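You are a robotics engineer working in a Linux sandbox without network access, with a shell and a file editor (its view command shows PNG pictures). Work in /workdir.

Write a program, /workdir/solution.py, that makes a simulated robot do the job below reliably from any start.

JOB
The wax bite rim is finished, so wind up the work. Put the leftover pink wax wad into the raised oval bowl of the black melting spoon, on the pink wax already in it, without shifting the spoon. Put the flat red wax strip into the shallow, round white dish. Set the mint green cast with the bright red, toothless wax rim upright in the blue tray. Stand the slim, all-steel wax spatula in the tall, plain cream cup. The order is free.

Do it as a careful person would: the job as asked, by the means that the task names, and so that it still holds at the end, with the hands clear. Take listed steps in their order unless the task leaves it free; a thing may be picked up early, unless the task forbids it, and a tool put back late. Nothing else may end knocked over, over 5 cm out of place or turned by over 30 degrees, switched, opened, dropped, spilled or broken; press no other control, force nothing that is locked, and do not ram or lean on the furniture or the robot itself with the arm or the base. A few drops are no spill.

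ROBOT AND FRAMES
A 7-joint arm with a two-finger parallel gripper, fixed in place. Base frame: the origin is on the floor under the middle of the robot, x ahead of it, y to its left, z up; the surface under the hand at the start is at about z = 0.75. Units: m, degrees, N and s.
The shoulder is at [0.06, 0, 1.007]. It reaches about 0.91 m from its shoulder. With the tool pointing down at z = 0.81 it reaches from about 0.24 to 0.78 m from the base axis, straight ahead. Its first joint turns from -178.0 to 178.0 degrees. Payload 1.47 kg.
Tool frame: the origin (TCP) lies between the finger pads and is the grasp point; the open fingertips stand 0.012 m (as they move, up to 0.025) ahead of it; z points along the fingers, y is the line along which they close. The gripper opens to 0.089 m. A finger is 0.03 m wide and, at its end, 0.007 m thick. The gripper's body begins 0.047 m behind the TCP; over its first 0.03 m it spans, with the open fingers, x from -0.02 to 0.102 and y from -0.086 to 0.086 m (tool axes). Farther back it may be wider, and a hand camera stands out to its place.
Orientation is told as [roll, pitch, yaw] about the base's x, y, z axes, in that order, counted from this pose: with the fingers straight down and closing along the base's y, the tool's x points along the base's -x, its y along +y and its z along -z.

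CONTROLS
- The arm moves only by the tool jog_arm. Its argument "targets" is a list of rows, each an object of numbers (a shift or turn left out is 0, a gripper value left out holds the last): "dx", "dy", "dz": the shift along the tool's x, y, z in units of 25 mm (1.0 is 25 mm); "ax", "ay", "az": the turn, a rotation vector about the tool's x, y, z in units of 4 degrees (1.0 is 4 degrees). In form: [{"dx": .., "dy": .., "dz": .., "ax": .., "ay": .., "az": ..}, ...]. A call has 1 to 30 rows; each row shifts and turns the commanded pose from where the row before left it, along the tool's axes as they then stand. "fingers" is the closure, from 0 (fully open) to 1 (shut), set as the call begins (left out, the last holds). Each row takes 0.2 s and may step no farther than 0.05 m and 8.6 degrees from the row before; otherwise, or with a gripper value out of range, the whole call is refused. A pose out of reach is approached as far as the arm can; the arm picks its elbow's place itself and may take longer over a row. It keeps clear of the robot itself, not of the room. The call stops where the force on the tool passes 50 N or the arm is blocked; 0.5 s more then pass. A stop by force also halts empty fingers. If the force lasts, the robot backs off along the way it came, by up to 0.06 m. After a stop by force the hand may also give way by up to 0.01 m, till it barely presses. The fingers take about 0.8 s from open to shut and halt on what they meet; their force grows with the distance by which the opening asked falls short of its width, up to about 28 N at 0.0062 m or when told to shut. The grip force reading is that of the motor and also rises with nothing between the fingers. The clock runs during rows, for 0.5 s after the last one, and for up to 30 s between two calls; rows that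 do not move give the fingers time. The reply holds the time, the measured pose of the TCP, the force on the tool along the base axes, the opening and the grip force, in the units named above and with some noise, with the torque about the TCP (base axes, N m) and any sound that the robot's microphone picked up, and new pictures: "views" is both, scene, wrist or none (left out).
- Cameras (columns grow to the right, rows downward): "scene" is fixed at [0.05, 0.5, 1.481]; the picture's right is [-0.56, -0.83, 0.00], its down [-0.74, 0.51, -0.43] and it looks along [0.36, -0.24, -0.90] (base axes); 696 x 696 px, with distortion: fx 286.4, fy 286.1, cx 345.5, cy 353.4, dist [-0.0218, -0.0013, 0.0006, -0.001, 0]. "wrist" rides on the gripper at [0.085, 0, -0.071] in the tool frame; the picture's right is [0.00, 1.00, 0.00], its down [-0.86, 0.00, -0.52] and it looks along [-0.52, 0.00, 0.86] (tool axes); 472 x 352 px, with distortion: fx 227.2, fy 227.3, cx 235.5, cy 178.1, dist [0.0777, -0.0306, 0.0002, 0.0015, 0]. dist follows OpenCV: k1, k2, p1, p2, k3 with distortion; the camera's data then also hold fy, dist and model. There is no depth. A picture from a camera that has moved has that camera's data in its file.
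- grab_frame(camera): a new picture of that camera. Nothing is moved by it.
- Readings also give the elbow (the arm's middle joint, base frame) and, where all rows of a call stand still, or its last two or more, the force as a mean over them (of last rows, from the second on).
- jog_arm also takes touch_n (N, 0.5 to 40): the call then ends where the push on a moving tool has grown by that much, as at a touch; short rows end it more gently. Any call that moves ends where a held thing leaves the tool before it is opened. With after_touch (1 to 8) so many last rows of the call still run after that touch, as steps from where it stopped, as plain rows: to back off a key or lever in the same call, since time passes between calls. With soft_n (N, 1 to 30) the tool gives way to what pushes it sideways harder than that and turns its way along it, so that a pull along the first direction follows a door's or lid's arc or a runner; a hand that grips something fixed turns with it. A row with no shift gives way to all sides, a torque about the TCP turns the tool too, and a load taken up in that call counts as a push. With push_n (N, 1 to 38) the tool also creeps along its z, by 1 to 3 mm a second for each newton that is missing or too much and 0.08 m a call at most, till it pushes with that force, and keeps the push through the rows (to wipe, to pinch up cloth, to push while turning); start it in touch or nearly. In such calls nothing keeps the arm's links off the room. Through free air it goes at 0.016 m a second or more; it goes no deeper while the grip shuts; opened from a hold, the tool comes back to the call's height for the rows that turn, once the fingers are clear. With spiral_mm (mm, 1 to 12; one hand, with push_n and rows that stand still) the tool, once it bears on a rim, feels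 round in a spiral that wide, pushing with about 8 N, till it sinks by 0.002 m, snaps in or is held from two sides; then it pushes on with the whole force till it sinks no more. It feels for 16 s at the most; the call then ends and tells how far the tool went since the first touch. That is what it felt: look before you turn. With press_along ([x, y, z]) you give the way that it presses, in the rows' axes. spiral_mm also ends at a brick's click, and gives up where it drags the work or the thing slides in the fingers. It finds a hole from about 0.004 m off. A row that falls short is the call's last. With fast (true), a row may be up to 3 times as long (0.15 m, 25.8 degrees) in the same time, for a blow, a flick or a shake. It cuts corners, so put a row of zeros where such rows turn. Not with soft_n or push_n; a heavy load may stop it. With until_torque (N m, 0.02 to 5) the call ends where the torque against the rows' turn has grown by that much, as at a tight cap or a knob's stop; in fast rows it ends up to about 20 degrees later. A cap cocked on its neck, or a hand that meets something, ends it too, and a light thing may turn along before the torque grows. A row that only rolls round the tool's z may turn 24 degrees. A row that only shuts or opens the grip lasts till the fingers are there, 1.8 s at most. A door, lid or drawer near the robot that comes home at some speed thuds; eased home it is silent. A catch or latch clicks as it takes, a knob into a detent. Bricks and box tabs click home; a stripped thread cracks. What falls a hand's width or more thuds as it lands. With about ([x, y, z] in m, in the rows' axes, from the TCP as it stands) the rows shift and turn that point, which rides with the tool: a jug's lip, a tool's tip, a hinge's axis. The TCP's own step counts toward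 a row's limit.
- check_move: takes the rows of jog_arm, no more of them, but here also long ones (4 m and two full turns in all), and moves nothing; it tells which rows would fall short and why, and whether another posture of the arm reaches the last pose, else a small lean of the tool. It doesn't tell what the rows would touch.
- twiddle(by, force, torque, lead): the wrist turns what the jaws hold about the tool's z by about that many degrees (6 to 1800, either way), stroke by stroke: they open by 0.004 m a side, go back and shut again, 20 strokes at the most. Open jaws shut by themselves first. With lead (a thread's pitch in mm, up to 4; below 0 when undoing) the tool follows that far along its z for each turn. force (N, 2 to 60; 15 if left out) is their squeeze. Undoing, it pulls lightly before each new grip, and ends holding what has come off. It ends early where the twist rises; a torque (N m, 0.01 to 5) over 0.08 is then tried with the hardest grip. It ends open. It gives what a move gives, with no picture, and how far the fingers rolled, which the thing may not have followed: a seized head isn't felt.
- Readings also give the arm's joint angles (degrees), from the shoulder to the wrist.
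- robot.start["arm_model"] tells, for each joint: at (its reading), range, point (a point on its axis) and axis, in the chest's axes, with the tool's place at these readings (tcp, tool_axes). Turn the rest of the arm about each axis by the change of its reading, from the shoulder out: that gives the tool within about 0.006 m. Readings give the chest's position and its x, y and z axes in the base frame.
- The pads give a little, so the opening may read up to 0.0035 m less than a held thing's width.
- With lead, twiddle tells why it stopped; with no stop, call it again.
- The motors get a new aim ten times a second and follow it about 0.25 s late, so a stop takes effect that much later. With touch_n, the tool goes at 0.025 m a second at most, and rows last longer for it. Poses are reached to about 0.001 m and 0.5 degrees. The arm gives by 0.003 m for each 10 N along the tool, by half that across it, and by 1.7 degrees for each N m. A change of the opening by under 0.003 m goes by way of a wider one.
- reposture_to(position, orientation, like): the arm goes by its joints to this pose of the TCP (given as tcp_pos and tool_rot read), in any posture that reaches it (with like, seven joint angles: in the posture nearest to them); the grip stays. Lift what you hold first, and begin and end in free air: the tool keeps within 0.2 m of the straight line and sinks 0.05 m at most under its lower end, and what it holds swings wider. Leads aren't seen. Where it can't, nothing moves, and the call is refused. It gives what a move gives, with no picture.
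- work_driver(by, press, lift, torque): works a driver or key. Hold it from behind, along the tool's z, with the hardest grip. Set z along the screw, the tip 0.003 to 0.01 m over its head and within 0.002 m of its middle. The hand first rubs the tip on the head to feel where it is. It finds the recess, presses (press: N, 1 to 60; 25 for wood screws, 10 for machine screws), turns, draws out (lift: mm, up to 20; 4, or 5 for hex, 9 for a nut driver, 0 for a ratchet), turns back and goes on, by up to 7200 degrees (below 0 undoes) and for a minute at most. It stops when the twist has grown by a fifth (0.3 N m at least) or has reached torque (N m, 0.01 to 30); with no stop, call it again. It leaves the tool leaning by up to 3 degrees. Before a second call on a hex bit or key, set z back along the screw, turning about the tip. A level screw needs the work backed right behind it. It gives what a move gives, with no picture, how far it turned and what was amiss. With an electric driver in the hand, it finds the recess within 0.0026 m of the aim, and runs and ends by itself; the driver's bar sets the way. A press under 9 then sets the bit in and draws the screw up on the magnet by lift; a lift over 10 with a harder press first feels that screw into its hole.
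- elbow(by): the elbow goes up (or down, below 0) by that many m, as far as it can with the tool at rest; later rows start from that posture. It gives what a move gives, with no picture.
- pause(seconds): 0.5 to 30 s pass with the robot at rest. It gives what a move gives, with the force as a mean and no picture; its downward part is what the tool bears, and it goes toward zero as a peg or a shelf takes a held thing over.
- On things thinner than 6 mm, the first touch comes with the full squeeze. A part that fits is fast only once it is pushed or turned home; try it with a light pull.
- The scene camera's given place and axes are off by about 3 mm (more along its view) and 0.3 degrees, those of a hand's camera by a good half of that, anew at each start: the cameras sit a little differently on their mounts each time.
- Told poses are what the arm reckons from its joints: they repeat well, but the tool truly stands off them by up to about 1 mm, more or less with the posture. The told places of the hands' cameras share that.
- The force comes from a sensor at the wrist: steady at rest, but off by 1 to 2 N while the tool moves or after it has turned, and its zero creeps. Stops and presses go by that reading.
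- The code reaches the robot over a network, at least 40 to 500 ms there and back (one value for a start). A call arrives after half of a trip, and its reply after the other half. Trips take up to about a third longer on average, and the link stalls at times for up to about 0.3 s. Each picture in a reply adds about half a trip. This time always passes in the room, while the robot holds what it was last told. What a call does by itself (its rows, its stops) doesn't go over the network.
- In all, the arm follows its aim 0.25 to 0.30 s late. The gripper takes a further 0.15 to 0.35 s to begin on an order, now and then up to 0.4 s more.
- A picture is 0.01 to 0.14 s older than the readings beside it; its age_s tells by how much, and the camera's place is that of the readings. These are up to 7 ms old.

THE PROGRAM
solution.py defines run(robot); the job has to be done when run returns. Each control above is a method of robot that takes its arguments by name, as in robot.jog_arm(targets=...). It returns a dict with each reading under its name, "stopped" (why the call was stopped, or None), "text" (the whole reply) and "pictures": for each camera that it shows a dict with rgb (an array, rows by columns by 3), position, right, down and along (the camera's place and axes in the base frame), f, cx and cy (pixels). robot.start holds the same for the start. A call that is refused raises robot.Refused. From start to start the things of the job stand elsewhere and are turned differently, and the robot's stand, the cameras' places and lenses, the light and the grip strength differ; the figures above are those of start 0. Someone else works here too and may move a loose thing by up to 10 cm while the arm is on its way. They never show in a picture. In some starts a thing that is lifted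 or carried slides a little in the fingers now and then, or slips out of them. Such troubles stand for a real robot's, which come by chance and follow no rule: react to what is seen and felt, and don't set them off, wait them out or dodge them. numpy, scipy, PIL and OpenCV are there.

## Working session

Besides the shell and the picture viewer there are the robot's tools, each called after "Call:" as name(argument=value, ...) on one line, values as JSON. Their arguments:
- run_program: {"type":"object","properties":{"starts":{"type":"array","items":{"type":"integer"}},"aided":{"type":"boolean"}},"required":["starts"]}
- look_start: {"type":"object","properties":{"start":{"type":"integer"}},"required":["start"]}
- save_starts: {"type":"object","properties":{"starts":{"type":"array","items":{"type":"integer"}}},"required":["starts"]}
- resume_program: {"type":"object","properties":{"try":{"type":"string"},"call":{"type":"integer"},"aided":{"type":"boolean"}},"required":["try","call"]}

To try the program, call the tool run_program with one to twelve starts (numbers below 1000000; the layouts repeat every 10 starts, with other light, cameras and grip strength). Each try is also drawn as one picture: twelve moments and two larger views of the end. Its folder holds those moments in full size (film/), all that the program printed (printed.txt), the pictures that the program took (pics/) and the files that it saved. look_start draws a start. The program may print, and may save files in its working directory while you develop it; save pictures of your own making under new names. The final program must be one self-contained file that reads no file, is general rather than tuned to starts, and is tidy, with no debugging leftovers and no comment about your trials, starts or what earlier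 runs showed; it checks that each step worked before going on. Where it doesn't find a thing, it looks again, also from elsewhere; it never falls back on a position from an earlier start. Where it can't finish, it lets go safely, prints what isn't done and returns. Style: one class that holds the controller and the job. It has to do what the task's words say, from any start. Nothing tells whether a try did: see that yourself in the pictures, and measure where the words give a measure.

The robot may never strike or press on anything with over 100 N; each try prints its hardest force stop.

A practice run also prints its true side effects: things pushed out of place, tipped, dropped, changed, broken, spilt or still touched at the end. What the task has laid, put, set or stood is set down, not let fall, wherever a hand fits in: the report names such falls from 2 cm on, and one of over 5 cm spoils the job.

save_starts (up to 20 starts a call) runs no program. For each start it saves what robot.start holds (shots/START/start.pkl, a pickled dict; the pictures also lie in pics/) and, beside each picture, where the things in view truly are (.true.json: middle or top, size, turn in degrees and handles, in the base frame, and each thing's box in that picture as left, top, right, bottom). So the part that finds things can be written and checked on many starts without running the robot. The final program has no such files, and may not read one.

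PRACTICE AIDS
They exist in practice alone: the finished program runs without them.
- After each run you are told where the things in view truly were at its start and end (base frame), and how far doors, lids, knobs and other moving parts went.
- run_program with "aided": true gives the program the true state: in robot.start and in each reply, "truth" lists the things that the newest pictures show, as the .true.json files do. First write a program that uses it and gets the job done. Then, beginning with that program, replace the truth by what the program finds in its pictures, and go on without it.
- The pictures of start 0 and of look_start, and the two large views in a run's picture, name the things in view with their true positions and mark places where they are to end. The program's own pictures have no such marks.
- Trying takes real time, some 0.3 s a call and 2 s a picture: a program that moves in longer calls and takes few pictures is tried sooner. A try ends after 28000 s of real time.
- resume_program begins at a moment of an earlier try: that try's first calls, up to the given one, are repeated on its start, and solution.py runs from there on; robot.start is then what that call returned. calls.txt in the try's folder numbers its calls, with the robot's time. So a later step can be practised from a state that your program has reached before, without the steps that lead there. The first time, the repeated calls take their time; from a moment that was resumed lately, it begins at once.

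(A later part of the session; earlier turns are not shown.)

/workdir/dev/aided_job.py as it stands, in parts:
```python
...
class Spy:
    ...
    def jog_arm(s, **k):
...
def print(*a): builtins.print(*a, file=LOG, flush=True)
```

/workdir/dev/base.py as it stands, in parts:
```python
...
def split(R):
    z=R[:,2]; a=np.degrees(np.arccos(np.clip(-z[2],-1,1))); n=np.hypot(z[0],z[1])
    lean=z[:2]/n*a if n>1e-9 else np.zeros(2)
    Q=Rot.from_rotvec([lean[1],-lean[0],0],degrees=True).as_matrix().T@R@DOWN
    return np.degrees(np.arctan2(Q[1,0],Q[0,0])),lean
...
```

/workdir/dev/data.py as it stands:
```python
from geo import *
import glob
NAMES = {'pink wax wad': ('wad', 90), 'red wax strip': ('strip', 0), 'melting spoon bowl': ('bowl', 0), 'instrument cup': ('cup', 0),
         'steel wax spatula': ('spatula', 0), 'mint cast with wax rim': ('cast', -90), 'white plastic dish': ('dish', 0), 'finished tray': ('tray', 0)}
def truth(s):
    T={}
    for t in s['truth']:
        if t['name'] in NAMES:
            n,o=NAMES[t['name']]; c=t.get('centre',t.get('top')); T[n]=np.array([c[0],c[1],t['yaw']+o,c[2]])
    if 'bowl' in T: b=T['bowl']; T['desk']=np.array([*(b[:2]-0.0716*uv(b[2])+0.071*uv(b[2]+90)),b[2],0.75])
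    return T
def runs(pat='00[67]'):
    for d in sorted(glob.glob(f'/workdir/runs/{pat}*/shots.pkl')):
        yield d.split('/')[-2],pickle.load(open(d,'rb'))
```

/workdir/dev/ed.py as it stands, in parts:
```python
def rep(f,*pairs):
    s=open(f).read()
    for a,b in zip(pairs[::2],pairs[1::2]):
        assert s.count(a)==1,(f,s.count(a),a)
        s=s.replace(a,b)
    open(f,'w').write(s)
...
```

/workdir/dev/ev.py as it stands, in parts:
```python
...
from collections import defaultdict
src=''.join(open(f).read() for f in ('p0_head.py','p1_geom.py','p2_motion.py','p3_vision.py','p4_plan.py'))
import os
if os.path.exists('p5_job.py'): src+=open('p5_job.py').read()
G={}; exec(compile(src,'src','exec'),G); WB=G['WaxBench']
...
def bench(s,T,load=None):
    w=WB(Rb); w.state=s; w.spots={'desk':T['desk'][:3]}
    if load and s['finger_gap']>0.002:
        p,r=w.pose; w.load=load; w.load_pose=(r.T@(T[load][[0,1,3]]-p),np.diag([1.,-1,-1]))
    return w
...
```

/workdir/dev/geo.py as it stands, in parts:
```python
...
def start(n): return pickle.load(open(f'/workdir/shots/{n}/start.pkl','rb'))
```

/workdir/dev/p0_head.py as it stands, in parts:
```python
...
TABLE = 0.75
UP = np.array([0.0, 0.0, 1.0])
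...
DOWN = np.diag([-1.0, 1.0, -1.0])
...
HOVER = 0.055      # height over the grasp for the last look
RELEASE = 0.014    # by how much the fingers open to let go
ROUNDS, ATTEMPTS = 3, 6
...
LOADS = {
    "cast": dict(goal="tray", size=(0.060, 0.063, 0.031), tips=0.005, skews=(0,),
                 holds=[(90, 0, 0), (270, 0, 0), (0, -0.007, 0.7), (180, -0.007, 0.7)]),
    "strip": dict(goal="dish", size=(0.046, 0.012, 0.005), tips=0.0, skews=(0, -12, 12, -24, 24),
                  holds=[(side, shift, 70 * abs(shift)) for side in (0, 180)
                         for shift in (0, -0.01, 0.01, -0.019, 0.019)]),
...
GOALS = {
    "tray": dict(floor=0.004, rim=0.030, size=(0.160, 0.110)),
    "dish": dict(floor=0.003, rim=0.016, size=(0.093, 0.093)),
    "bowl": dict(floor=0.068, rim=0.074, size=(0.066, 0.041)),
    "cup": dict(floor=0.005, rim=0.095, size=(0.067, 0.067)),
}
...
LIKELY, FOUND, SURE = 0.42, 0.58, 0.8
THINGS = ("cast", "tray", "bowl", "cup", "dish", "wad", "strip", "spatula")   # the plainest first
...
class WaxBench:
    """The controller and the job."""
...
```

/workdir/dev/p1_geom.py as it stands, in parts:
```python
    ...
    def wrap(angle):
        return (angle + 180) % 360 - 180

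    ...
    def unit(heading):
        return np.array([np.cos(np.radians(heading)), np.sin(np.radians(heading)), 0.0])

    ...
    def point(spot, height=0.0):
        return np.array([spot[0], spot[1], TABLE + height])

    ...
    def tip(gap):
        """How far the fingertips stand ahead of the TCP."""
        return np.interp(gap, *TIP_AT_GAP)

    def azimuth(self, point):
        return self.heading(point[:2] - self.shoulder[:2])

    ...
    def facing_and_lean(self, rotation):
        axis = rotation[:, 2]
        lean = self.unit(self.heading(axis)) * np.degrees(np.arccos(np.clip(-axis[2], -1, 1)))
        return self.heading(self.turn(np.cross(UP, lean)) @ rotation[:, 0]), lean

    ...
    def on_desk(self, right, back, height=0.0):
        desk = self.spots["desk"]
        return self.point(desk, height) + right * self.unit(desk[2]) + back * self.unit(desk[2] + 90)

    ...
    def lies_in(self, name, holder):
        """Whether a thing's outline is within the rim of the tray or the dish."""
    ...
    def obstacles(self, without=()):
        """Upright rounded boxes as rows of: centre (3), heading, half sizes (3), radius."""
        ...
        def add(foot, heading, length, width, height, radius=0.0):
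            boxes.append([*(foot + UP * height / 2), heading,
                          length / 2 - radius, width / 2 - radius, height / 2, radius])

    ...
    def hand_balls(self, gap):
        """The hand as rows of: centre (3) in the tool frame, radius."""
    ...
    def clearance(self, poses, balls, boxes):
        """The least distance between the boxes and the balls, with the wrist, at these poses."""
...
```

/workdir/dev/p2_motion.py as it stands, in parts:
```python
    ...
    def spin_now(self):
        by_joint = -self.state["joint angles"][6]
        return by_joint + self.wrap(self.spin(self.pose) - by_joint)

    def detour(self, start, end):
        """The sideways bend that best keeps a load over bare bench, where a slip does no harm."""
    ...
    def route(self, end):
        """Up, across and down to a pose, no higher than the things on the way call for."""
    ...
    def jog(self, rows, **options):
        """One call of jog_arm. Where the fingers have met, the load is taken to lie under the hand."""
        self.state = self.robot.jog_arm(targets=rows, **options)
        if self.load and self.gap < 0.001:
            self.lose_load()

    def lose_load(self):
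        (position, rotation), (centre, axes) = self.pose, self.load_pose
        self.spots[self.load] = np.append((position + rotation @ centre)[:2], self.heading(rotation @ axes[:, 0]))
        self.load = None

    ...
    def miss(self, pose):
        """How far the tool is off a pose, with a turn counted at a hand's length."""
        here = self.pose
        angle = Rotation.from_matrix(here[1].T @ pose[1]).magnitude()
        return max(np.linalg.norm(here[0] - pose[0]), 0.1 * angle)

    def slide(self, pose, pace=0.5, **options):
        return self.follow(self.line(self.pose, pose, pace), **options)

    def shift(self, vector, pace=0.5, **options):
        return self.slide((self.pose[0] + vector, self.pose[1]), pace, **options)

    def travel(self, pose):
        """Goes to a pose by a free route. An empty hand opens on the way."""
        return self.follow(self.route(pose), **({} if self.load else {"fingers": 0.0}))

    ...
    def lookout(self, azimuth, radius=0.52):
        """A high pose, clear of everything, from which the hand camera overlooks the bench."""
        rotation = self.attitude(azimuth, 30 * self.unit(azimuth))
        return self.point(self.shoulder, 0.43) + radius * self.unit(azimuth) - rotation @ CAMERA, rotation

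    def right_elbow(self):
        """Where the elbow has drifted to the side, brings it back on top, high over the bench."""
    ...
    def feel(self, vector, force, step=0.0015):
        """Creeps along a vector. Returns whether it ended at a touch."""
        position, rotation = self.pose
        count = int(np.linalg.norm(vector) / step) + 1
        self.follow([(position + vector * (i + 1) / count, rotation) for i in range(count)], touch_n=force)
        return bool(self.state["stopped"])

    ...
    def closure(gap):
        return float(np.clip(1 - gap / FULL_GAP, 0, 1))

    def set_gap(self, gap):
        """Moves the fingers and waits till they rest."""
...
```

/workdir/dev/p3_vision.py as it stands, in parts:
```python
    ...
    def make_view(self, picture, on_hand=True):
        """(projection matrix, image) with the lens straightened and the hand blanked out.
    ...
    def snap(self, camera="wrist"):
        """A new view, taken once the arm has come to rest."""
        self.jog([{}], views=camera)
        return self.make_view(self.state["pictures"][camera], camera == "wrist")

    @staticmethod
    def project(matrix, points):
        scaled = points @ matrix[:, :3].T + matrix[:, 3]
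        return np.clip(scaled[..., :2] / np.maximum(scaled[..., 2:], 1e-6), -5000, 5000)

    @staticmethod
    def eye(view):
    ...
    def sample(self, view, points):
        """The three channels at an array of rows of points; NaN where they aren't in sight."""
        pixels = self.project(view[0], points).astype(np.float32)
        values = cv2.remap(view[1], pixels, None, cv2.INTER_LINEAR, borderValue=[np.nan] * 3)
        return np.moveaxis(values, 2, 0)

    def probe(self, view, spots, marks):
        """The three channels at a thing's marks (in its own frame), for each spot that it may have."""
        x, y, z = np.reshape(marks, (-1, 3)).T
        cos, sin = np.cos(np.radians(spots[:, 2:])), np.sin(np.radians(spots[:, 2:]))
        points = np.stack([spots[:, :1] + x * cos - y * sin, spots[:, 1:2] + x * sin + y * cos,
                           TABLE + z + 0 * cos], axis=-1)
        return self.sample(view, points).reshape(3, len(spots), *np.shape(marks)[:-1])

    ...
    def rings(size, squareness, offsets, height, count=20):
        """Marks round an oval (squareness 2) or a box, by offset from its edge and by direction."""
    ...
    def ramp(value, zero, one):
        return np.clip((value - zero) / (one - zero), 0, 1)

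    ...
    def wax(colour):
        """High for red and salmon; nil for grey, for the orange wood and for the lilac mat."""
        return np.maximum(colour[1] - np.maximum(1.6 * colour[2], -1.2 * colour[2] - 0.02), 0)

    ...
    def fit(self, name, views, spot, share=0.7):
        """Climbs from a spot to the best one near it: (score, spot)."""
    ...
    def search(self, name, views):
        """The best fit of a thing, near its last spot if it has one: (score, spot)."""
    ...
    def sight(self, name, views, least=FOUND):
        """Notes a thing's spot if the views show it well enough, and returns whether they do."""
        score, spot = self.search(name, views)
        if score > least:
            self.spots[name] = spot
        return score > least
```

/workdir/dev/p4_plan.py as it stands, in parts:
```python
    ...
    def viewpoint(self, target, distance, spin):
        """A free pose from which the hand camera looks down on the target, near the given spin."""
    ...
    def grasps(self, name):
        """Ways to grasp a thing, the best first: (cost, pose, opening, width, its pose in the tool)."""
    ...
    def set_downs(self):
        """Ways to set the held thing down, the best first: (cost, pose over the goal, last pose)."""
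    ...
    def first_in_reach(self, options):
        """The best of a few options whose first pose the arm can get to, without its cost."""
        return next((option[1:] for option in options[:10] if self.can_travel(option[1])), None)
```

```bash
cd /workdir/dev && cat > mk.py <<'E'
from ev import *
from itertools import product
for run,S in runs():
    T=truth(S[0][1]); out=[]
    for tag,s in S:
        if tag not in('lifted wad','goal bowl','over bowl','down bowl'): continue
        T={**T,**truth(s)}; w=bench(s,T,'wad'); v=w.make_view(s['pictures']['wrist'],False)
        if not w.load: continue
        p,r=w.pose
        pts=np.array([[(-.018,y,z) for y in(-.004,0,.004)] for z in np.arange(-.002,.035,.0005)])
        f=w.ramp(w.wax(w.sample(v,p+pts@r.T)),.08,.2).mean(1)
        out.append('%s %.1f (x %.1f z %.1f)'%(tag[:2],(1-f).sum()*.5,w.load_pose[0][0]*1000,w.load_pose[0][2]*1000))
    print(run,out)
E
python3 mk.py; grep -h "left the tool" ../runs/00[67]*/log.txt | head -3; grep -h '!!' ../runs/007_start2/log.txt | head
```

```text
006_start0 []
006_start11 ['li 19.1 (x -0.1 z 20.6)', 'go 20.9 (x -0.4 z 20.7)', 'ov 21.4 (x -0.1 z 20.5)', 'do 21.1 (x -0.2 z 20.7)']
007_start10 ['li 21.2 (x -0.9 z 20.8)', 'go 23.0 (x -1.1 z 20.5)', 'ov 22.2 (x -0.8 z 20.8)', 'do 22.0 (x -0.9 z 21.0)']
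007_start16 ['li 14.9 (x 0.2 z 20.8)', 'go 20.4 (x 0.5 z 20.9)', 'ov 19.1 (x 0.8 z 20.6)', 'do 19.5 (x 0.6 z 21.0)']
007_start18 ['li 15.5 (x -0.6 z 20.2)', 'go 17.4 (x -0.8 z 20.3)', 'ov 17.6 (x -0.0 z 20.2)', 'do 16.7 (x -0.1 z 19.6)']
007_start19 ['li 29.4 (x -1.5 z 26.0)', 'go 28.2 (x -0.5 z 26.7)', 'ov 26.0 (x -1.2 z 25.9)', 'do 25.9 (x -0.6 z 26.0)']
007_start2 ['li 14.7 (x -0.9 z 20.4)', 'go 15.9 (x -1.3 z 20.8)', 'ov 15.2 (x -1.2 z 20.4)', 'do 15.2 (x -1.0 z 20.6)']
007_start3 ['li 20.6 (x 0.0 z 21.2)', 'go 21.2 (x 0.2 z 21.1)', 'ov 20.7 (x -0.0 z 21.0)', 'do 21.1 (x 0.0 z 20.9)']
007_start4 ['li 20.6 (x -0.6 z 21.5)', 'go 17.0 (x -0.6 z 21.1)', 'ov 17.6 (x 0.1 z 21.8)', 'do 17.0 (x -0.0 z 21.5)']
007_start5 ['li 21.5 (x -0.8 z 20.4)', 'go 16.7 (x -1.2 z 20.2)', 'ov 17.3 (x -1.0 z 20.4)', 'do 17.0 (x -0.7 z 20.2)']
007_start6 ['li 15.6 (x 0.5 z 20.0)', 'go 19.9 (x 0.1 z 19.5)', 'ov 19.1 (x -0.5 z 19.9)', 'do 19.2 (x 0.2 z 20.1)']
007_start7 ['li 20.1 (x 1.1 z 20.9)', 'go 19.4 (x 0.0 z 21.3)', 'ov 19.6 (x 0.8 z 20.8)', 'do 19.2 (x 1.0 z 20.9)']
007_start8 ['li 14.1 (x 0.4 z 20.2)', 'go 17.6 (x 0.4 z 20.3)', 'ov 17.3 (x 0.1 z 19.9)', 'do 16.5 (x -0.1 z 20.1)']
007_start9 ['li 29.3 (x -0.0 z 26.6)', 'go 31.4 (x -0.5 z 27.7)', 'ov 28.0 (x -0.9 z 27.4)', 'do 28.3 (x -1.1 z 27.3)']
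   !! 90.3 ['stopped in row 18: the held thing left the tool; the commanded pose is now the measured one']
   !! 116.4 ['stopped in row 5: the held thing left the tool; the commanded pose is now the measured one']
   !! 89.2 ['stopped in row 9: the held thing left the tool; the commanded pose is now the measured one']
```

```bash
cd /workdir/dev && python3 - <<'E'
from data import *
for run,S in runs('007_start3'):
    for t,s in S:
        if 'bowl' in t: print(t,s['time'],s['tcp_pos'])
E
grep -n "" ../runs/007_start3/calls.txt | sed -n '1,3p;88,112p' | cut -c1-150; cp ../solution.py old/aided_solution.py
```

```text
goal bowl 140.3 [0.4142, 0.2549, 0.9161]
over bowl 143.7 [0.3874, 0.2825, 0.875]
down bowl 147.8 [0.3864, 0.2814, 0.8519]
check bowl 155.1 [0.4206, 0.2482, 0.9679]
1:1 0.8 s jog_arm
2:2 6.7 s jog_arm
3:3 7.6 s jog_arm
88:88 140.5 s check_move
89:89 141.8 s jog_arm
90:90 142.9 s jog_arm
91:91 143.7 s jog_arm
92:92 145.9 s jog_arm
93:93 147.0 s jog_arm
94:94 147.8 s jog_arm
95:95 149.6 s jog_arm
96:96 150.5 s jog_arm
97:97 152.2 s jog_arm
98:98 154.2 s jog_arm
99:99 155.1 s jog_arm
100:100 159.4 s jog_arm
101:101 160.3 s jog_arm
102:102 160.6 s check_move
103:103 163.9 s jog_arm
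104:104 164.8 s jog_arm
105:105 167.0 s jog_arm
106:106 167.9 s jog_arm
107:107 171.1 s jog_arm
108:108 173.3 s jog_arm
109:109 174.4 s jog_arm
110:110 175.3 s jog_arm
111:111 177.4 s jog_arm
112:112 178.3 s jog_arm
```

```bash
cd /workdir && cat > solution.py <<'E'
import numpy as np
def run(robot):
    def show(tag,s):
        T={t['name']:t for t in s.get('truth',[])}
        b=T.get('melting spoon bowl',{}); w=T.get('pink wax wad',{})
        print(tag,s['time'],s['tcp_pos'][2],s['contact_force'],s['torque'],b.get('centre',b.get('top')),b.get('tilt'),w.get('centre'),s['stopped'])
    s=robot.jog_arm(targets=[{'dz':-0.12},{}]); 
    s=robot.jog_arm(targets=[{}]*3); show('ref',s); print(s['text'])
    for i in range(13):
        s=robot.jog_arm(targets=[{'dz':0.04},{},{}],views='wrist'); show(i,s)
    for i in range(4):
        s=robot.jog_arm(targets=[{'dz':-0.1},{},{}],views='wrist'); show(i,s)
    s=robot.jog_arm(targets=[{'dz':-0.3},{},{}]); show('up',s)
    for tn in (0.5,1.0):
        s=robot.jog_arm(targets=[{'dz':0.03}]*22,touch_n=tn,views='wrist'); show(tn,s)
        s=robot.jog_arm(targets=[{'dz':-0.3},{},{}]); show('up',s)
    s=robot.jog_arm(targets=[{'dz':0.15}]*2)
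    s=robot.jog_arm(targets=[{}]*5,fingers=0.55)
    s=robot.jog_arm(targets=[{'dz':-0.5}]*4,views='wrist'); show('end',s)
E
```

```text
(no output)
```

Call:
resume_program(try="007_start3", call=94, aided=true)

```text
start 3: the program ran to its end; ended at 190 s after 27 calls; force stops 0; side effects: none; picture: runs/008_start3/film.png
truly, at the start (base frame, m): pink wax wad middle [0.149, 0.301, 0.76], turned 55.0 degrees; melting spoon bowl top [0.387, 0.282, 0.815], turned -45.0 degrees; red wax strip middle [0.409, 0.145, 0.752], turned -120.0 degrees; white plastic dish middle [0.209, 0.672, 0.758], turned -11.0 degrees; mint cast with wax rim middle [0.407, 0.521, 0.766], turned 171.0 degrees; finished tray top [0.116, 0.45, 0.754], turned -170.0 degrees; steel wax spatula middle [0.474, 0.363, 0.754], turned 111.0 degrees; instrument cup middle [0.528, 0.189, 0.798], turned -121.0 degrees; white note middle [0.656, 0.392, 1.012], turned -45.0 degrees; torch head middle [0.69, 0.23, 0.828], turned -45.0 degrees; wax melting spoon middle [0.351, 0.313, 0.787], turned -45.0 degrees; cream note middle [0.504, 0.536, 1.012], turned -45.0 degrees; alcohol torch bottle middle [0.689, 0.231, 0.807], turned -45.0 degrees; wick holder middle [0.554, 0.457, 0.777], turned -45.0 degrees; beige note middle [0.452, 0.598, 1.012], turned -45.0 degrees; cream study cast middle [0.635, 0.549, 1.074], turned -31.0 degrees
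truly, at the end (base frame, m): pink wax wad middle [0.383, 0.283, 0.828], turned 46.0 degrees; melting spoon bowl top [0.384, 0.283, 0.815], turned -46.0 degrees; red wax strip middle [0.209, 0.672, 0.756], turned -72.0 degrees; white plastic dish middle [0.209, 0.672, 0.758], turned -11.0 degrees; mint cast with wax rim middle [0.116, 0.449, 0.769], turned -95.0 degrees; finished tray top [0.116, 0.45, 0.754], turned -170.0 degrees; steel wax spatula middle [0.474, 0.363, 0.754], turned 111.0 degrees; instrument cup middle [0.528, 0.189, 0.798], turned -121.0 degrees; wax melting spoon middle [0.349, 0.315, 0.787], turned -46.0 degrees; oilcloth mat middle [0.498, 0.47, 0.75], turned -45.0 degrees; wick holder middle [0.554, 0.457, 0.777], turned -45.0 degrees; steel spirit lamp middle [0.554, 0.457, 0.767], turned -45.0 degrees; cream note middle [0.504, 0.536, 1.012], turned -45.0 degrees; torch head middle [0.69, 0.23, 0.828], turned -45.0 degrees; white note middle [0.656, 0.392, 1.012], turned -45.0 degrees; alcohol torch bottle middle [0.689, 0.231, 0.807], turned -45.0 degrees
truly, parts that move: tooth case lid turns from 0 (shut) to 150 (open) degrees: -0 at the start, -0 to -0 on the way, -0 at the end; tooth case lid turns from 0 (shut) to 150 (open) degrees: -0 at the start, -0 to -0 on the way, -0 at the end; tooth case lid turns from 0 (shut) to 150 (open) degrees: -0 at the start, -0 to -0 on the way, -0 at the end; tooth case lid turns from 0 (shut) to 150 (open) degrees: -0 at the start, -0 to -0 on the way, -0 at the end; tooth case lid turns from 0 (shut) to 150 (open) degrees: -0 at the start, -0 to -0 on the way, -0 at the end; tooth case lid turns from 0 (shut) to 150 (open) degrees: -0 at the start, -0 to -0 on the way, -0 at the end; tooth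 case lid turns from 0 (shut) to 150 (open) degrees: -0 at the start, -0 to -0 on the way, -0 at the end
518 [-0.2, -0.1, 0.0] [0.0, -0.04, 0.0] [0.387, 0.282, 0.815] None [0.386, 0.282, 0.831] None
3 155.6 0.8507 [-0.1, -0.2, -0.1] [0.02, -0.02, 0.0] [0.387, 0.282, 0.815] None [0.386, 0.282, 0.83] None
4 157.0 0.8497 [-0.1, -0.1, -0.2] [0.01, -0.01, 0.0] [0.387, 0.282, 0.815] None [0.386, 0.282, 0.829] None
5 158.4 0.8488 [-0.3, 0.0, 0.1] [0.01, -0.05, 0.01] [0.387, 0.282, 0.815] None [0.386, 0.282, 0.828] None
6 159.7 0.848 [-0.2, -0.2, 0.2] [0.02, -0.06, 0.0] [0.387, 0.281, 0.814] None [0.386, 0.282, 0.827] None
7 161.1 0.8475 [0.4, -0.9, 1.5] [0.01, -0.06, 0.0] [0.388, 0.281, 0.813] None [0.387, 0.282, 0.827] None
8 162.4 0.8465 [0.9, -1.0, 1.9] [0.0, -0.03, 0.01] [0.388, 0.281, 0.812] None [0.387, 0.281, 0.826] None
9 163.8 0.846 [0.9, -1.2, 1.8] [0.01, -0.04, 0.0] [0.388, 0.28, 0.811] None [0.387, 0.281, 0.825] None
10 165.2 0.8443 [1.2, -1.6, 2.9] [0.0, -0.07, 0.01] [0.389, 0.28, 0.809] None [0.388, 0.281, 0.824] None
11 166.5 0.8441 [1.1, -1.4, 2.7] [-0.02, -0.06, 0.01] [0.389, 0.28, 0.809] None [0.387, 0.281, 0.823] None
12 167.9 0.8435 [1.9, -2.1, 3.7] [-0.01, -0.05, 0.01] [0.389, 0.279, 0.808] None [0.388, 0.281, 0.823] None
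0 169.3 0.8444 [0.3, -0.5, 1.0] [0.01, -0.02, 0.01] [0.388, 0.28, 0.809] None [0.386, 0.281, 0.824] None
1 170.7 0.8465 [-0.1, 0.0, 0.1] [0.0, 0.0, 0.01] [0.386, 0.282, 0.812] None [0.386, 0.282, 0.826] None
2 172.0 0.8497 [0.0, -0.2, 0.2] [0.02, -0.01, 0.0] [0.385, 0.283, 0.815] None [0.386, 0.282, 0.829] None
3 173.4 0.8517 [-0.1, -0.3, -0.2] [0.04, -0.02, 0.01] [0.385, 0.283, 0.815] None [0.386, 0.282, 0.831] None
up 174.8 0.8591 [0.1, -0.3, -0.3] [0.03, 0.0, 0.01] [0.385, 0.283, 0.815] None [0.386, 0.282, 0.838] None
0.5 177.1 0.8543 [0.0, -0.1, 0.1] [0.01, 0.0, 0.01] [0.385, 0.283, 0.815] None [0.386, 0.282, 0.833] stopped in row 8: the force on the tool changed by as much as was asked; the commanded pose now lies on the row's line, as far along as the tool got
up 178.4 0.8621 [0.0, 0.1, -0.1] [-0.01, -0.01, 0.01] [0.385, 0.283, 0.815] None [0.386, 0.282, 0.841] None
1.0 183.6 0.8457 [0.1, -0.3, 0.5] [0.02, 0.01, 0.0] [0.387, 0.282, 0.812] None [0.387, 0.281, 0.825] stopped in row 22: the force on the tool changed by as much as was asked; the commanded pose now lies on the row's line, as far along as the tool got
up 184.9 0.8531 [0.0, -0.1, -0.3] [0.02, 0.01, 0.0] [0.385, 0.283, 0.815] None [0.387, 0.282, 0.832] None
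end 189.6 0.8957 [0.0, -0.2, -0.1] [0.02, 0.0, 0.01] [0.384, 0.283, 0.815] None [0.383, 0.283, 0.828] None
```

```bash
cd /workdir/dev && head -22 ../runs/008_start3/printed.txt | cut -c1-170; cat > mk.py <<'E'
from ev import *
from itertools import product
for run,S in runs():
    T=truth(S[0][1]); out=[]
    for tag,s in S:
        if tag not in('at wad','lifted wad','goal bowl','over bowl'): continue
        T={**T,**truth(s)}; w=bench(s,T,'wad'); v=w.make_view(s['pictures']['wrist'],False)
        if not w.load: continue
        p,r=w.pose
        pts=np.array([[(.02,y,z) for y in(-.006,-.003,0,.003,.006)] for z in np.arange(.0,.045,.0005)])
        x=w.wax(w.sample(v,p+pts@r.T))
        f=np.minimum.accumulate(w.ramp(x,.1,.25)[::-1]*-1+1)
        out.append('%s %.1f (z %.1f)'%(tag[:2],45-f.mean(1).sum()*.5,w.load_pose[0][2]*1000))
    print(run,out)
E
python3 mk.py
```

```text
ref 150.3 0.8549 [0.0, -0.2, -0.4] [0.02, -0.01, 0.0] [0.387, 0.282, 0.815] None [0.387, 0.282, 0.834] None
time: 150.3
tcp_pos: [0.3863, 0.2814, 0.8549]
tool_rot: [-0.3, 0.1, -45.0]
contact_force: [0.0, -0.2, -0.4]
mean force: [-0.2, -0.14, -0.29]
torque: [0.02, -0.01, 0.0]
finger_gap: 0.0247
gripper_force: 28.3
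joint angles: [-12.9, 4.0, 53.8, 134.1, -4.6, 43.9, -90.8]
elbow: [0.12, 0.03, 1.2969]
joints allow a turn about the tool's z of: [260.0, -120.0]
chest position: [-0.0, -0.0001, 1.007]
chest axes: [[1.0, 0.0, 0.0], [0.0, 1.0, 0.0], [0.0, 0.0, 1.0]]
0 151.6 0.854 [0.0, 0.0, -0.1] [-0.01, -0.01, -0.01] [0.387, 0.282, 0.815] None [0.386, 0.282, 0.833] None
1 152.9 0.8527 [-0.1, -0.1, -0.1] [0.01, -0.01, 0.0] [0.387, 0.282, 0.815] None [0.386, 0.282, 0.832] None
2 154.3 0.8518 [-0.2, -0.1, 0.0] [0.0, -0.04, 0.0] [0.387, 0.282, 0.815] None [0.386, 0.282, 0.831] None
3 155.6 0.8507 [-0.1, -0.2, -0.1] [0.02, -0.02, 0.0] [0.387, 0.282, 0.815] None [0.386, 0.282, 0.83] None
4 157.0 0.8497 [-0.1, -0.1, -0.2] [0.01, -0.01, 0.0] [0.387, 0.282, 0.815] None [0.386, 0.282, 0.829] None
5 158.4 0.8488 [-0.3, 0.0, 0.1] [0.01, -0.05, 0.01] [0.387, 0.282, 0.815] None [0.386, 0.282, 0.828] None
6 159.7 0.848 [-0.2, -0.2, 0.2] [0.02, -0.06, 0.0] [0.387, 0.281, 0.814] None [0.386, 0.282, 0.827] None
7 161.1 0.8475 [0.4, -0.9, 1.5] [0.01, -0.06, 0.0] [0.388, 0.281, 0.813] None [0.387, 0.282, 0.827] None
006_start0 []
006_start11 ['li 25.0 (z 20.6)', 'go 26.1 (z 20.7)', 'ov 44.0 (z 20.5)']
007_start10 ['at 27.1 (z 20.7)', 'li 26.9 (z 20.8)', 'go 27.7 (z 20.5)', 'ov 43.2 (z 20.8)']
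007_start16 ['at 23.8 (z 20.6)', 'li 23.4 (z 20.8)', 'go 25.1 (z 20.9)', 'ov 40.9 (z 20.6)']
007_start18 ['at 23.3 (z 20.5)', 'li 23.0 (z 20.2)', 'go 22.2 (z 20.3)', 'ov 44.0 (z 20.2)']
007_start19 ['at 25.6 (z 26.3)', 'li 24.0 (z 26.0)', 'go 23.3 (z 26.7)', 'ov 45.0 (z 25.9)']
007_start2 ['at 19.8 (z 20.8)', 'li 19.9 (z 20.4)', 'go 20.4 (z 20.8)', 'ov 34.1 (z 20.4)']
007_start3 ['at 27.9 (z 20.9)', 'li 28.1 (z 21.2)', 'go 28.0 (z 21.1)', 'ov 43.3 (z 21.0)']
007_start4 ['at 0.0 (z 21.2)', 'at 24.0 (z 21.6)', 'li 23.1 (z 21.5)', 'go 21.9 (z 21.1)', 'ov 44.3 (z 21.8)']
007_start5 ['at 23.4 (z 20.8)', 'li 21.1 (z 20.4)', 'go 20.7 (z 20.2)', 'ov 44.5 (z 20.4)']
007_start6 ['at 24.6 (z 20.5)', 'li 24.5 (z 20.0)', 'go 25.3 (z 19.5)', 'ov 40.5 (z 19.9)']
007_start7 ['at 26.0 (z 21.1)', 'li 25.9 (z 20.9)', 'go 23.9 (z 21.3)', 'ov 44.8 (z 20.8)']
007_start8 ['at 22.6 (z 20.6)', 'li 21.6 (z 20.2)', 'go 22.8 (z 20.3)', 'ov 45.0 (z 19.9)']
007_start9 ['at 27.1 (z 26.9)', 'li 26.1 (z 26.6)', 'go 25.6 (z 27.7)', 'ov 45.0 (z 27.4)']
```

```bash
cd /workdir/dev && cat > p5_job.py <<'E'
    # ------------------------------------------------------------------ looking

    def overlook(self, stations):
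        """Views from high over the bench, one for each (azimuth, radius)."""
        views = []
        for station in stations:
            self.travel(self.lookout(*station))
            views.append(self.snap())
        return views

    def survey(self):
        """Finds the desk and the things of the job. Returns whether the desk was found."""
        if self.sight("desk", [self.snap("scene")], LIKELY):
            places = [self.on_desk(right, -0.06) for right in np.linspace(0.24, -0.48, 5)]
            views = self.overlook([(self.azimuth(p), min(np.linalg.norm((p - self.shoulder)[:2]), 0.55))
                                   for p in places])
            if not self.sight("desk", views):
                del self.spots["desk"]
        if "desk" not in self.spots:
            ahead = self.azimuth(np.array(self.robot.start["tcp_pos"]))
            views = self.overlook([(ahead + turn, 0.45) for turn in range(-60, 61, 24)])
            if not self.sight("desk", views):
                return False
        for name in THINGS:
            self.sight(name, views, LIKELY if name in LOADS else FOUND)
        for name in THINGS:
            if name not in self.spots:
                self.locate(name)
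        return True

    def look(self, target, distance, spin):
        """A view down on a point. Things plainly seen in it are noted if they are near or have moved."""
        self.travel(self.viewpoint(target, distance, spin))
        view = self.snap()
        for name in THINGS:
            if name in self.spots and name != self.load and name not in self.placed:
                score, spot = self.search(name, [view])
                if score > SURE and (self.apart(spot, target) < 0.15 or self.apart(spot, self.spots[name]) > 0.012):
                    self.spots[name] = spot
        return view

    def look_at(self, name, distance=0.25, spin=0):
        return self.look(self.point(self.spots[name], GOALS[name]["rim"] if name in GOALS else 0.0), distance, spin)

    def locate(self, name):
        """Finds a thing from close by: where it was, then from other sides, then all over the bench."""
        if name in self.spots:
            for distance, spin in ((0.25, 0), (0.32, 90), (0.32, -90)):
                if self.sight(name, [self.look_at(name, distance, spin)]):
                    return True
        rights = np.linspace(0.2, -0.55, 5)
        for right, back in [*product(rights, [0.07]), *product(rights[::-1], [-0.15])]:
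            self.spots.pop(name, None)
            if (self.sight(name, [self.look(self.on_desk(right, back), 0.3, 0)], LIKELY)
                    and self.sight(name, [self.look_at(name)])):
                return True
        self.spots.pop(name, None)
        return False

    def still_there(self, name):
        """Whether a thing that the hand has come close to is still at its spot."""
        spot = self.spots[name]
        if name == "cup":
            # The fingers hide the cup from the hand camera, and the arm may hide it from the other.
            score, seen = self.search(name, [self.snap("scene")])
            return score < FOUND or self.apart(seen, spot) < 0.025
        score, seen = self.fit(name, [self.snap()], spot, share=0.2)
        return score > LIKELY and self.apart(seen, spot) < 0.006 + 0.15 * {**LOADS, **GOALS}[name]["size"][0]

    def wad_edge(self):
        """How far along the fingers the held wad's far edge stands, by the last picture."""
        view, (position, rotation) = self.make_view(self.state["pictures"]["wrist"], False), self.pose
        depths = np.arange(0.05, 0.0, -0.0005)
        marks = np.array([[(0.02, y, z) for y in np.linspace(-0.006, 0.006, 5)] for z in depths])
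        wax = self.ramp(self.wax(self.sample(view, position + marks @ rotation.T)), 0.1, 0.25)
        return 0.0005 * np.maximum.accumulate(wax).mean(1).sum()

    def is_placed(self, name):
        """Looks whether a thing is where it belongs; a thing seen lying elsewhere is noted there."""
        goal = LOADS[name]["goal"]
        self.placed.add(name)
        for spin in (self.spin_now(), 0, -90):
            view = self.look_at(goal, 0.24, spin)
            if not self.sight(goal, [view]):
                continue
            if goal in ("tray", "dish"):
                if self.sight(name, [view]) and self.lies_in(name, goal):
                    return True
            elif self.sight(name, [view], SURE):
                break
            elif self.bowl_is_heaped(view) if goal == "bowl" else self.cup_is_used(view):
                return True
        self.placed.remove(name)
        return False

    # ------------------------------------------------------------------ handling

    @staticmethod
    def raised(pose, height):
        return pose[0] + UP * height, pose[1]

    def holding(self):
        """Whether the load is in the fingers, at about the width at which it was to be grasped."""
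        return bool(self.load) and abs(self.gap - self.grasp["width"]) < 0.004 + 0.17 * self.grasp["width"]

    def pick(self, name, skip):
        """Grasps a thing that has just been located, passing over the best few ways, and lifts it."""
        options = self.grasps(name)
        choice = self.first_in_reach(options[skip % len(options):]) if options else None
        if not choice:
            return False
        pose, gap, width, load_pose = choice
        hover = self.raised(pose, HOVER)
        if not (self.travel(hover) and self.slide(hover, fingers=self.closure(gap))):
            return False
        self.set_gap(gap)
        if not (self.still_there(name) and self.slide(self.raised(pose, 0.008), 0.1, touch_n=4)):
            return False
        if LOADS[name]["tips"]:
            self.slide(pose)
        else:
            # A thin thing is pinched at the very surface; the fingertips advance as they shut.
            self.feel(pose[0] - self.pose[0] - UP * 0.007, 2)
            self.shift(UP * (0.0005 + self.tip(width) - self.tip(gap)))
        if self.miss(pose) > 0.006 or not self.still_there(name):
            return False
        self.set_gap(0)
        self.load, self.load_pose, self.grasp = name, load_pose, dict(pose=pose, width=width)
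        if name == "wad":
            self.snap()
            self.grasp["edge"] = self.wad_edge()
        return self.holding() and self.shift(UP * 0.02) and self.holding()

    def touch_down(self, last, slack):
        """Lowers the load till it bears. Returns whether that was within the slack over its last pose."""
        if not self.slide(self.raised(last, 0.008), 0.1, touch_n=2.5) and self.load:
            self.shift(UP * 0.003)
        touched = self.load and self.feel(last[0] - self.pose[0] - UP * 0.02, 2)
        return touched and self.shift(UP * 0.001) and self.pose[0][2] - last[0][2] < slack

    def ease_down(self, last):
        """Lowers the load in small steps, and ends at the least push, which the spoon would give way to."""
        heights, unloaded = np.linspace(0.008, 0, 5), None
        for height in heights:
            if not self.slide(self.raised(last, height), 0.1):
                return False
            self.jog([{}] * 2)
            force = np.array(self.state["mean force"])
            if unloaded is not None and np.linalg.norm(force - unloaded) > 0.6:
                return self.shift(UP * 0.002)
            unloaded = force
        return True

    def put(self):
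        """Takes the load to its goal and lets go of it there. Returns whether it got that far."""
        name = self.load
        goal, drop = LOADS[name]["goal"], 0.004
        for attempt in range(3):
            options = self.set_downs()
            if options and (attempt or name == "wad"):
                view = self.look_at(goal, 0.16 + 0.05 * attempt, self.spin(options[0][2]))
                if not self.holding():
                    return False
                if name == "wad":
                    drop = 0.004 + np.clip(self.wad_edge() - self.grasp["edge"] - 0.001, 0, 0.012)
                if not self.sight(goal, [view]):
                    continue
                options = self.set_downs()
            choice = self.first_in_reach(options)
            if not choice:
                return False
            over, last = choice
            if not (self.travel(over) and self.slide(over) and self.holding()):
                return False
            if not self.still_there(goal) and attempt < 2:
                down = False
            elif name == "wad":
                down = self.ease_down(self.raised(last, drop))
            else:
                down = self.touch_down(last, min(0.7 * (GOALS[goal]["rim"] - GOALS[goal]["floor"]), 0.03))
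                down = down and (self.still_there(goal) or attempt == 2)
            if not self.holding():
                return False
            if down:
                self.release()
                return True
            if not self.slide(over, 0.2):
                return False
        return False

    def release(self):
        """Opens the fingers a little and draws them away from the load."""
        self.lose_load()
        self.set_gap(self.gap + RELEASE)
        axis = self.pose[1][:, 2]
        if axis[2] > -0.5:
            self.shift(-0.06 * axis, 0.3)
        self.shift(UP * 0.05, 0.3)

    def back_out(self):
        """After a step that went wrong: lays what is still held back where it was, and lifts the hand."""
        if self.load:
            self.set_gap(0)
        if self.load and self.miss(self.grasp["pose"]) > 0.006:
            if self.travel(self.raised(self.grasp["pose"], 0.03)):
                self.touch_down(self.grasp["pose"], 0.03)
            elif self.load:
                self.feel(UP * (TABLE - self.pose[0][2]), 3, 0.004)
        if self.load:
            self.release()
        else:
            self.shift(UP * 0.04, 0.3)

    # ------------------------------------------------------------------ the job

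    def move(self, name):
        """Brings one thing to its place, and begins again if it is moved away or slips."""
        goal, misses = LOADS[name]["goal"], 0
        self.right_elbow()
        if not self.locate(goal):
            return
        for _ in range(ATTEMPTS):
            self.right_elbow()
            if not self.locate(name):
                self.is_placed(name)
                return
            if not self.pick(name, 4 * max(misses - 1, 0)):
                misses += 1
                self.back_out()
            elif not self.put():
                self.back_out()
            if self.apart(self.spots[name], self.spots[goal]) < 0.06 and self.is_placed(name):
                return

    def work(self):
        for _ in range(ROUNDS):
            for name in LOADS:
                if name not in self.placed:
                    self.move(name)
            self.right_elbow()
            if all([name in self.placed and self.is_placed(name) for name in reversed(LOADS)]):
                return

    def run(self):
        try:
            if self.survey():
                self.work()
        except self.robot.Refused as refusal:
            print("A call was refused:", refusal)
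            self.back_out()
        self.travel(self.lookout(self.azimuth(self.pose[0]), 0.45))
        for name, spec in LOADS.items():
            if name not in self.placed:
                print(f"Not done: the {name} was not seen in the {spec['goal']}.")


def run(robot):
    WaxBench(robot).run()
E
cat > tail.py <<'E'


import pickle, builtins, time as _time, traceback
SHOTS, ME, WAS, DEPTH, STACK = [], [], {}, [0], []
LOG = open('log.txt', 'w')
def log(*a): builtins.print('  ' * len(STACK), *a, file=LOG, flush=True)
NAMES = {'pink wax wad': ('wad', 90), 'red wax strip': ('strip', 0), 'melting spoon bowl': ('bowl', 0), 'instrument cup': ('cup', 0),
         'steel wax spatula': ('spatula', 0), 'mint cast with wax rim': ('cast', -90), 'white plastic dish': ('dish', 0), 'finished tray': ('tray', 0)}
class Spy:
    def __init__(s, r): s.r = r
    def __getattr__(s, k): return getattr(s.r, k)
    def jog_arm(s, **k):
        o = s.r.jog_arm(**k)
        if o['stopped'] and 'as much as was asked' not in o['stopped']: log('!!', o['time'], o['stopped'][:70], o['tcp_pos'], o['finger_gap'])
        if 'short' in o['text']: log('!! short', o['time'], [l for l in o['text'].split('\n') if 'short' in l], o['joint angles'])
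        if k.get('views'): SHOTS.append(('/'.join(STACK), o, dict(ME[0].spots), ME[0].load, ME[0].load_pose, set(ME[0].placed)))
        for t in o.get('truth', []):
            if t['name'] in NAMES:
                c = np.array(t.get('centre', t.get('top')))
                if t['name'] in WAS and np.linalg.norm(c - WAS[t['name']]) > 0.003 and NAMES[t['name']][0] != ME[0].load:
                    log('>> moved', o['time'], t['name'], WAS[t['name']], c, 'tcp', o['tcp_pos'])
                WAS[t['name']] = c
        return o
def _fmt(x):
    if isinstance(x, (tuple, list)): return '(' + ' '.join(_fmt(y) for y in x[:2]) + ')'
    if isinstance(x, np.ndarray): return str(np.round(x, 4).tolist()) if x.size <= 3 else '.'
    return '%.3f' % x if isinstance(x, (float, np.floating)) else str(x)
def _wrap(name, enter=False):
    f = getattr(WaxBench, name)
    def g(self, *a, **k):
        tag = name + ' ' + ' '.join(x for x in a if isinstance(x, str))
        if enter: log(tag, '... t', self.state['time'])
        STACK.append(tag.strip())
        try: r = f(self, *a, **k)
        finally: STACK.pop()
        if name in ('search', 'fit'):
            if STACK and STACK[-1].split()[0] in ('sight', 'still_there'): log(tag, _fmt(r), '#%d' % (len(SHOTS) - 1))
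        elif name == 'sight': pass
        elif name == 'first_in_reach':
            if r is None: log('!! NO WAY', len(a[0]))
            else:
                i = next(i for i, o in enumerate(a[0]) if o[1] is r[0])
                log('way', i, 'of', len(a[0]), 'cost %.1f spin %.0f' % (a[0][i][0], self.spin(r[0])), np.round(self.facing_and_lean(r[0][1])[1]), _fmt(r[1]))
        elif name in ('touch_down', 'ease_down'): log(tag, r, np.round(1000 * (self.pose[0] - a[0][0]), 1), self.gap)
        elif name == 'travel':
            if not r: log('!! travel failed', self.miss(a[0]), self.state['joint angles'])
        else: log(tag, '->', _fmt(r), 'z', self.state['tcp_pos'][2], 'gap', self.gap)
        return r
    setattr(WaxBench, name, g)
for _n in 'search fit sight first_in_reach touch_down ease_down travel still_there wad_edge feel bowl_is_heaped cup_is_used'.split(): _wrap(_n)
for _n in 'survey locate pick put back_out is_placed'.split(): _wrap(_n, True)
def run(robot):
    try:
        ME.append(WaxBench(Spy(robot))); ME[0].run()
        log('END', sorted(ME[0].placed), ME[0].state['time'], 'cpu', _time.process_time())
    finally:
        pickle.dump(SHOTS, open('shots.pkl', 'wb'))
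E
python3 - <<'E'
from ed import *
rep('p1_geom.py','''    @staticmethod
    def turn(''','''    @staticmethod
    def apart(a, b):
        return np.hypot(a[0] - b[0], a[1] - b[1])

    @staticmethod
    def turn(''')
rep('p5_job.py','''[(self.azimuth(p), min(np.linalg.norm((p - self.shoulder)[:2]), 0.55))
                                   for p in places])''','[(self.azimuth(p), min(self.apart(p, self.shoulder), 0.55)) for p in places])')
open('p3_vision.py','a').write('''    def bowl_is_heaped(self, view):
        """Whether the salmon wad covers the bluer pink of the wax in the bowl."""
        marks = self.rings((0.053, 0.032), 2, (-0.009, -0.006, 0.012, 0.02), 0.07)
        colour = self.probe(view, self.spots["bowl"][None], marks).reshape(3, 2, -1)
        _, red, blue = np.subtract(*np.nanmedian(colour, axis=2).T)
        return blue < 0.13 * red

    def cup_is_used(self, view):
        """Whether the spatula is seen leaning out of the cup, to whichever side."""
        spots = [(*(self.spots["cup"] + aside * self.unit(heading + 90))[:2], heading)
                 for heading in range(0, 360, 4) for aside in np.linspace(-0.012, 0.012, 9)]
        return self.score("standing", [view], np.array(spots), 1.0).max() > FOUND

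''')
E
cat > build.sh <<'E'
#!/bin/bash
cd /workdir/dev; cat p0_head.py p1_geom.py p2_motion.py p3_vision.py p4_plan.py p5_job.py $1 > ../solution.py; python3 -m py_compile ../solution.py; wc -l ../solution.py
E
chmod +x build.sh; ./build.sh tail.py
cat > pl.py <<'E'
from ev import *
import json
np.set_printoptions(suppress=True)
for run,S in runs():
    if run[9:] in ('10','16','18','19'): continue
    T=truth(S[0][1]); w=WB(Rb); w.state=S[0][1]; w.spots={k:v[:3] for k,v in T.items()}; w.spots['desk']=w.spots['desk']+np.append(.004*uv(T['desk'][2])+.004*uv(T['desk'][2]+90),0)
    for n in G['LOADS']:
        t0=time.time(); g=w.grasps(n); t1=time.time()
        if not g: print(run,n,'NONE'); continue
        c,p,gap,width,held=g[0]; f,l=w.facing_and_lean(p[1]); room=w.clearance([p,w.raised(p,.025)],w.hand_balls(gap),w.obstacles([n]))
        w.load,w.load_pose=n,held; st=dict(w.state); st['finger_gap']=width; st['tcp_pos']=p[0]+[0,0,.02]; st['tool_rot']=Rot.from_matrix(p[1]@DOWN.T).as_euler('xyz',degrees=True); st['joint angles']=[0]*6+[-w.spin(p)]; w.state=st
        d=w.set_downs(); t2=time.time(); r=w.route(d[0][1]); t3=time.time()
        print(run[9:],n,'cost %.1f side %.0f lean %.0f gap %.3f room %.3f'%(c,w.wrap(f-T[n][2]),np.linalg.norm(l),gap,room),held[0].round(3),'| down %.1f lean %.0f'%(d[0][0],np.linalg.norm(w.facing_and_lean(d[0][1][1])[1])),'rows',len(r),'top %.3f'%max(q[0][2]-.75 for q in r),np.linalg.norm(w.detour(w.pose[0],d[0][1][0]),axis=1)[[1,3]].round(2),'t %.1f %.1f %.1f'%(t1-t0,t2-t1,t3-t2))
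        w.load=None; w.placed.add(n); w.spots[n]=w.spots[G['LOADS'][n]['goal']]
E
python3 pl.py
```

```text
1198 ../solution.py
0 cast cost 0.0 side 90 lean 0 gap 0.086 room 0.047 [0.   0.   0.01] | down 0.2 lean 0 rows 20 top 0.076 [0.06 0.15] t 0.1 0.1 0.0
0 strip cost 0.0 side -180 lean 0 gap 0.038 room 0.036 [0.    0.    0.022] | down 0.1 lean 0 rows 21 top 0.061 [0. 0.] t 0.5 0.1 0.0
0 wad cost 0.0 side -180 lean 0 gap 0.052 room 0.048 [0.   0.   0.02] | down 0.3 lean 0 rows 14 top 0.124 [0. 0.] t 0.2 0.0 0.0
0 spatula cost 0.1 side 0 lean 0 gap 0.032 room 0.027 [-0.04   0.     0.022] | down 0.6 lean 72 rows 31 top 0.250 [0. 0.] t 0.0 0.0 0.1
11 cast cost 1.5 side -180 lean 0 gap 0.089 room 0.049 [-0.007  0.     0.01 ] | down 0.6 lean 0 rows 17 top 0.075 [0. 0.] t 0.0 0.1 0.0
11 strip cost 0.2 side -180 lean 0 gap 0.038 room 0.052 [0.    0.    0.022] | down 3.0 lean 15 rows 20 top 0.061 [0. 0.] t 0.5 0.1 0.0
11 wad cost 0.0 side -180 lean 0 gap 0.052 room 0.092 [0.   0.   0.02] | down 0.4 lean 0 rows 15 top 0.124 [0.03 0.  ] t 0.2 0.0 0.0
11 spatula cost 0.8 side -0 lean 0 gap 0.032 room 0.035 [-0.04   0.     0.022] | down 0.8 lean 72 rows 38 top 0.250 [0. 0.] t 0.0 0.0 0.0
2 cast cost 1.2 side -90 lean 5 gap 0.086 room 0.021 [-0.001  0.     0.012] | down 0.1 lean 5 rows 13 top 0.077 [0. 0.] t 0.0 0.1 0.0
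2 strip cost 0.2 side 0 lean 0 gap 0.038 room 0.061 [0.    0.    0.022] | down 2.5 lean 10 rows 19 top 0.061 [0.03 0.06] t 0.5 0.1 0.0
2 wad cost 0.8 side 0 lean 0 gap 0.052 room 0.018 [0.   0.   0.02] | down 0.3 lean 0 rows 13 top 0.124 [0. 0.] t 0.1 0.0 0.0
2 spatula cost 0.2 side 0 lean 0 gap 0.032 room 0.045 [-0.04  -0.     0.022] | down 0.1 lean 72 rows 19 top 0.250 [0.03 0.06] t 0.0 0.0 0.0
3 cast cost 1.0 side 90 lean 0 gap 0.086 room 0.013 [0.   0.   0.01] | down 0.4 lean 0 rows 21 top 0.076 [0. 0.] t 0.1 0.1 0.0
3 strip cost 0.0 side -180 lean 0 gap 0.038 room 0.024 [0.    0.    0.022] | down 0.0 lean 0 rows 24 top 0.061 [0.12 0.  ] t 0.5 0.1 0.0
3 wad cost 0.1 side 0 lean 0 gap 0.052 room 0.058 [0.   0.   0.02] | down 0.1 lean 0 rows 13 top 0.124 [0.06 0.03] t 0.2 0.0 0.0
3 spatula cost 0.1 side 0 lean 0 gap 0.032 room 0.025 [-0.04  -0.     0.022] | down 0.1 lean 72 rows 20 top 0.250 [0. 0.] t 0.0 0.0 0.1
4 cast cost 0.7 side -90 lean 0 gap 0.086 room 0.049 [0.   0.   0.01] | down 0.1 lean 0 rows 13 top 0.076 [0. 0.] t 0.1 0.1 0.0
4 strip cost 3.7 side -180 lean 5 gap 0.038 room 0.004 [-0.019 -0.     0.025] | down 0.5 lean 5 rows 36 top 0.065 [0.12 0.03] t 0.4 0.1 0.0
4 wad cost 1.1 side 0 lean 0 gap 0.052 room 0.009 [0.   0.   0.02] | down 0.2 lean 0 rows 19 top 0.125 [0. 0.] t 0.2 0.0 0.0
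4 spatula cost 0.2 side 0 lean 0 gap 0.032 room 0.040 [-0.04  -0.     0.022] | down 0.9 lean 72 rows 18 top 0.250 [0. 0.] t 0.0 0.0 0.0
5 cast cost 0.6 side -90 lean 0 gap 0.086 room 0.046 [0.   0.   0.01] | down 0.1 lean 0 rows 15 top 0.076 [0.06 0.09] t 0.1 0.1 0.0
5 strip cost 7.9 side 168 lean 15 gap 0.032 room 0.003 [0.019 0.    0.021] | down 0.5 lean 15 rows 31 top 0.064 [0.   0.03] t 0.5 0.1 0.0
5 wad cost 0.0 side 0 lean 0 gap 0.052 room 0.052 [0.   0.   0.02] | down 0.3 lean 0 rows 20 top 0.124 [0. 0.] t 0.2 0.0 0.0
5 spatula cost 0.1 side -180 lean 0 gap 0.032 room 0.020 [-0.04  -0.     0.022] | down 0.9 lean 72 rows 42 top 0.250 [0. 0.] t 0.0 0.0 0.0
6 cast cost 0.6 side -90 lean 0 gap 0.086 room 0.037 [0.   0.   0.01] | down 0.1 lean 0 rows 14 top 0.076 [0.03 0.03] t 0.1 0.1 0.0
6 strip cost 1.7 side -180 lean 0 gap 0.038 room 0.016 [-0.019 -0.     0.022] | down 1.1 lean 0 rows 33 top 0.061 [0. 0.] t 0.6 0.1 0.0
6 wad cost 0.2 side 0 lean 0 gap 0.052 room 0.036 [0.   0.   0.02] | down 0.0 lean 0 rows 10 top 0.124 [0. 0.] t 0.2 0.0 0.0
6 spatula cost 0.2 side 0 lean 0 gap 0.032 room 0.034 [-0.04  -0.     0.022] | down 0.3 lean 72 rows 21 top 0.250 [0.03 0.  ] t 0.0 0.0 0.0
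7 cast cost 0.6 side -90 lean 0 gap 0.086 room 0.054 [0.   0.   0.01] | down 0.2 lean 0 rows 15 top 0.076 [0. 0.] t 0.1 0.1 0.0
7 strip cost 0.2 side 0 lean 0 gap 0.038 room 0.057 [0.    0.    0.022] | down 0.4 lean 0 rows 17 top 0.061 [0. 0.] t 0.5 0.1 0.0
7 wad cost 0.0 side 0 lean 0 gap 0.052 room 0.068 [0.   0.   0.02] | down 0.3 lean 0 rows 24 top 0.124 [0.09 0.03] t 0.2 0.0 0.0
7 spatula cost 0.2 side -180 lean 0 gap 0.032 room 0.021 [-0.04  -0.     0.022] | down 0.1 lean 72 rows 21 top 0.250 [0.   0.03] t 0.0 0.0 0.0
8 cast cost 0.0 side 90 lean 0 gap 0.086 room 0.062 [0.   0.   0.01] | down 0.1 lean 0 rows 17 top 0.076 [0.03 0.06] t 0.1 0.1 0.0
8 strip cost 0.0 side -180 lean 0 gap 0.038 room 0.045 [0.    0.    0.022] | down 0.1 lean 0 rows 18 top 0.061 [0.   0.03] t 0.4 0.1 0.0
8 wad cost 0.0 side -180 lean 0 gap 0.052 room 0.111 [0.   0.   0.02] | down 0.3 lean 0 rows 26 top 0.124 [0.09 0.03] t 0.2 0.0 0.0
8 spatula cost 0.1 side -180 lean 0 gap 0.032 room 0.028 [-0.04   0.     0.022] | down 0.9 lean 72 rows 24 top 0.250 [0.03 0.06] t 0.0 0.0 0.0
9 cast cost 0.9 side -180 lean 0 gap 0.089 room 0.032 [-0.007 -0.     0.01 ] | down 0.1 lean 0 rows 17 top 0.075 [0.03 0.  ] t 0.1 0.1 0.0
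9 strip cost 0.1 side -180 lean 0 gap 0.038 room 0.037 [0.    0.    0.022] | down 1.1 lean 5 rows 12 top 0.061 [0. 0.] t 0.6 0.1 0.0
9 wad cost 4.2 side 90 lean 0 gap 0.066 room 0.027 [0.    0.    0.019] | down 0.5 lean 0 rows 27 top 0.125 [0. 0.] t 0.2 0.0 0.0
9 spatula cost 0.4 side -180 lean 0 gap 0.032 room 0.017 [-0.04  -0.     0.022] | down 0.2 lean 72 rows 23 top 0.250 [0.   0.03] t 0.0 0.0 0.0
```

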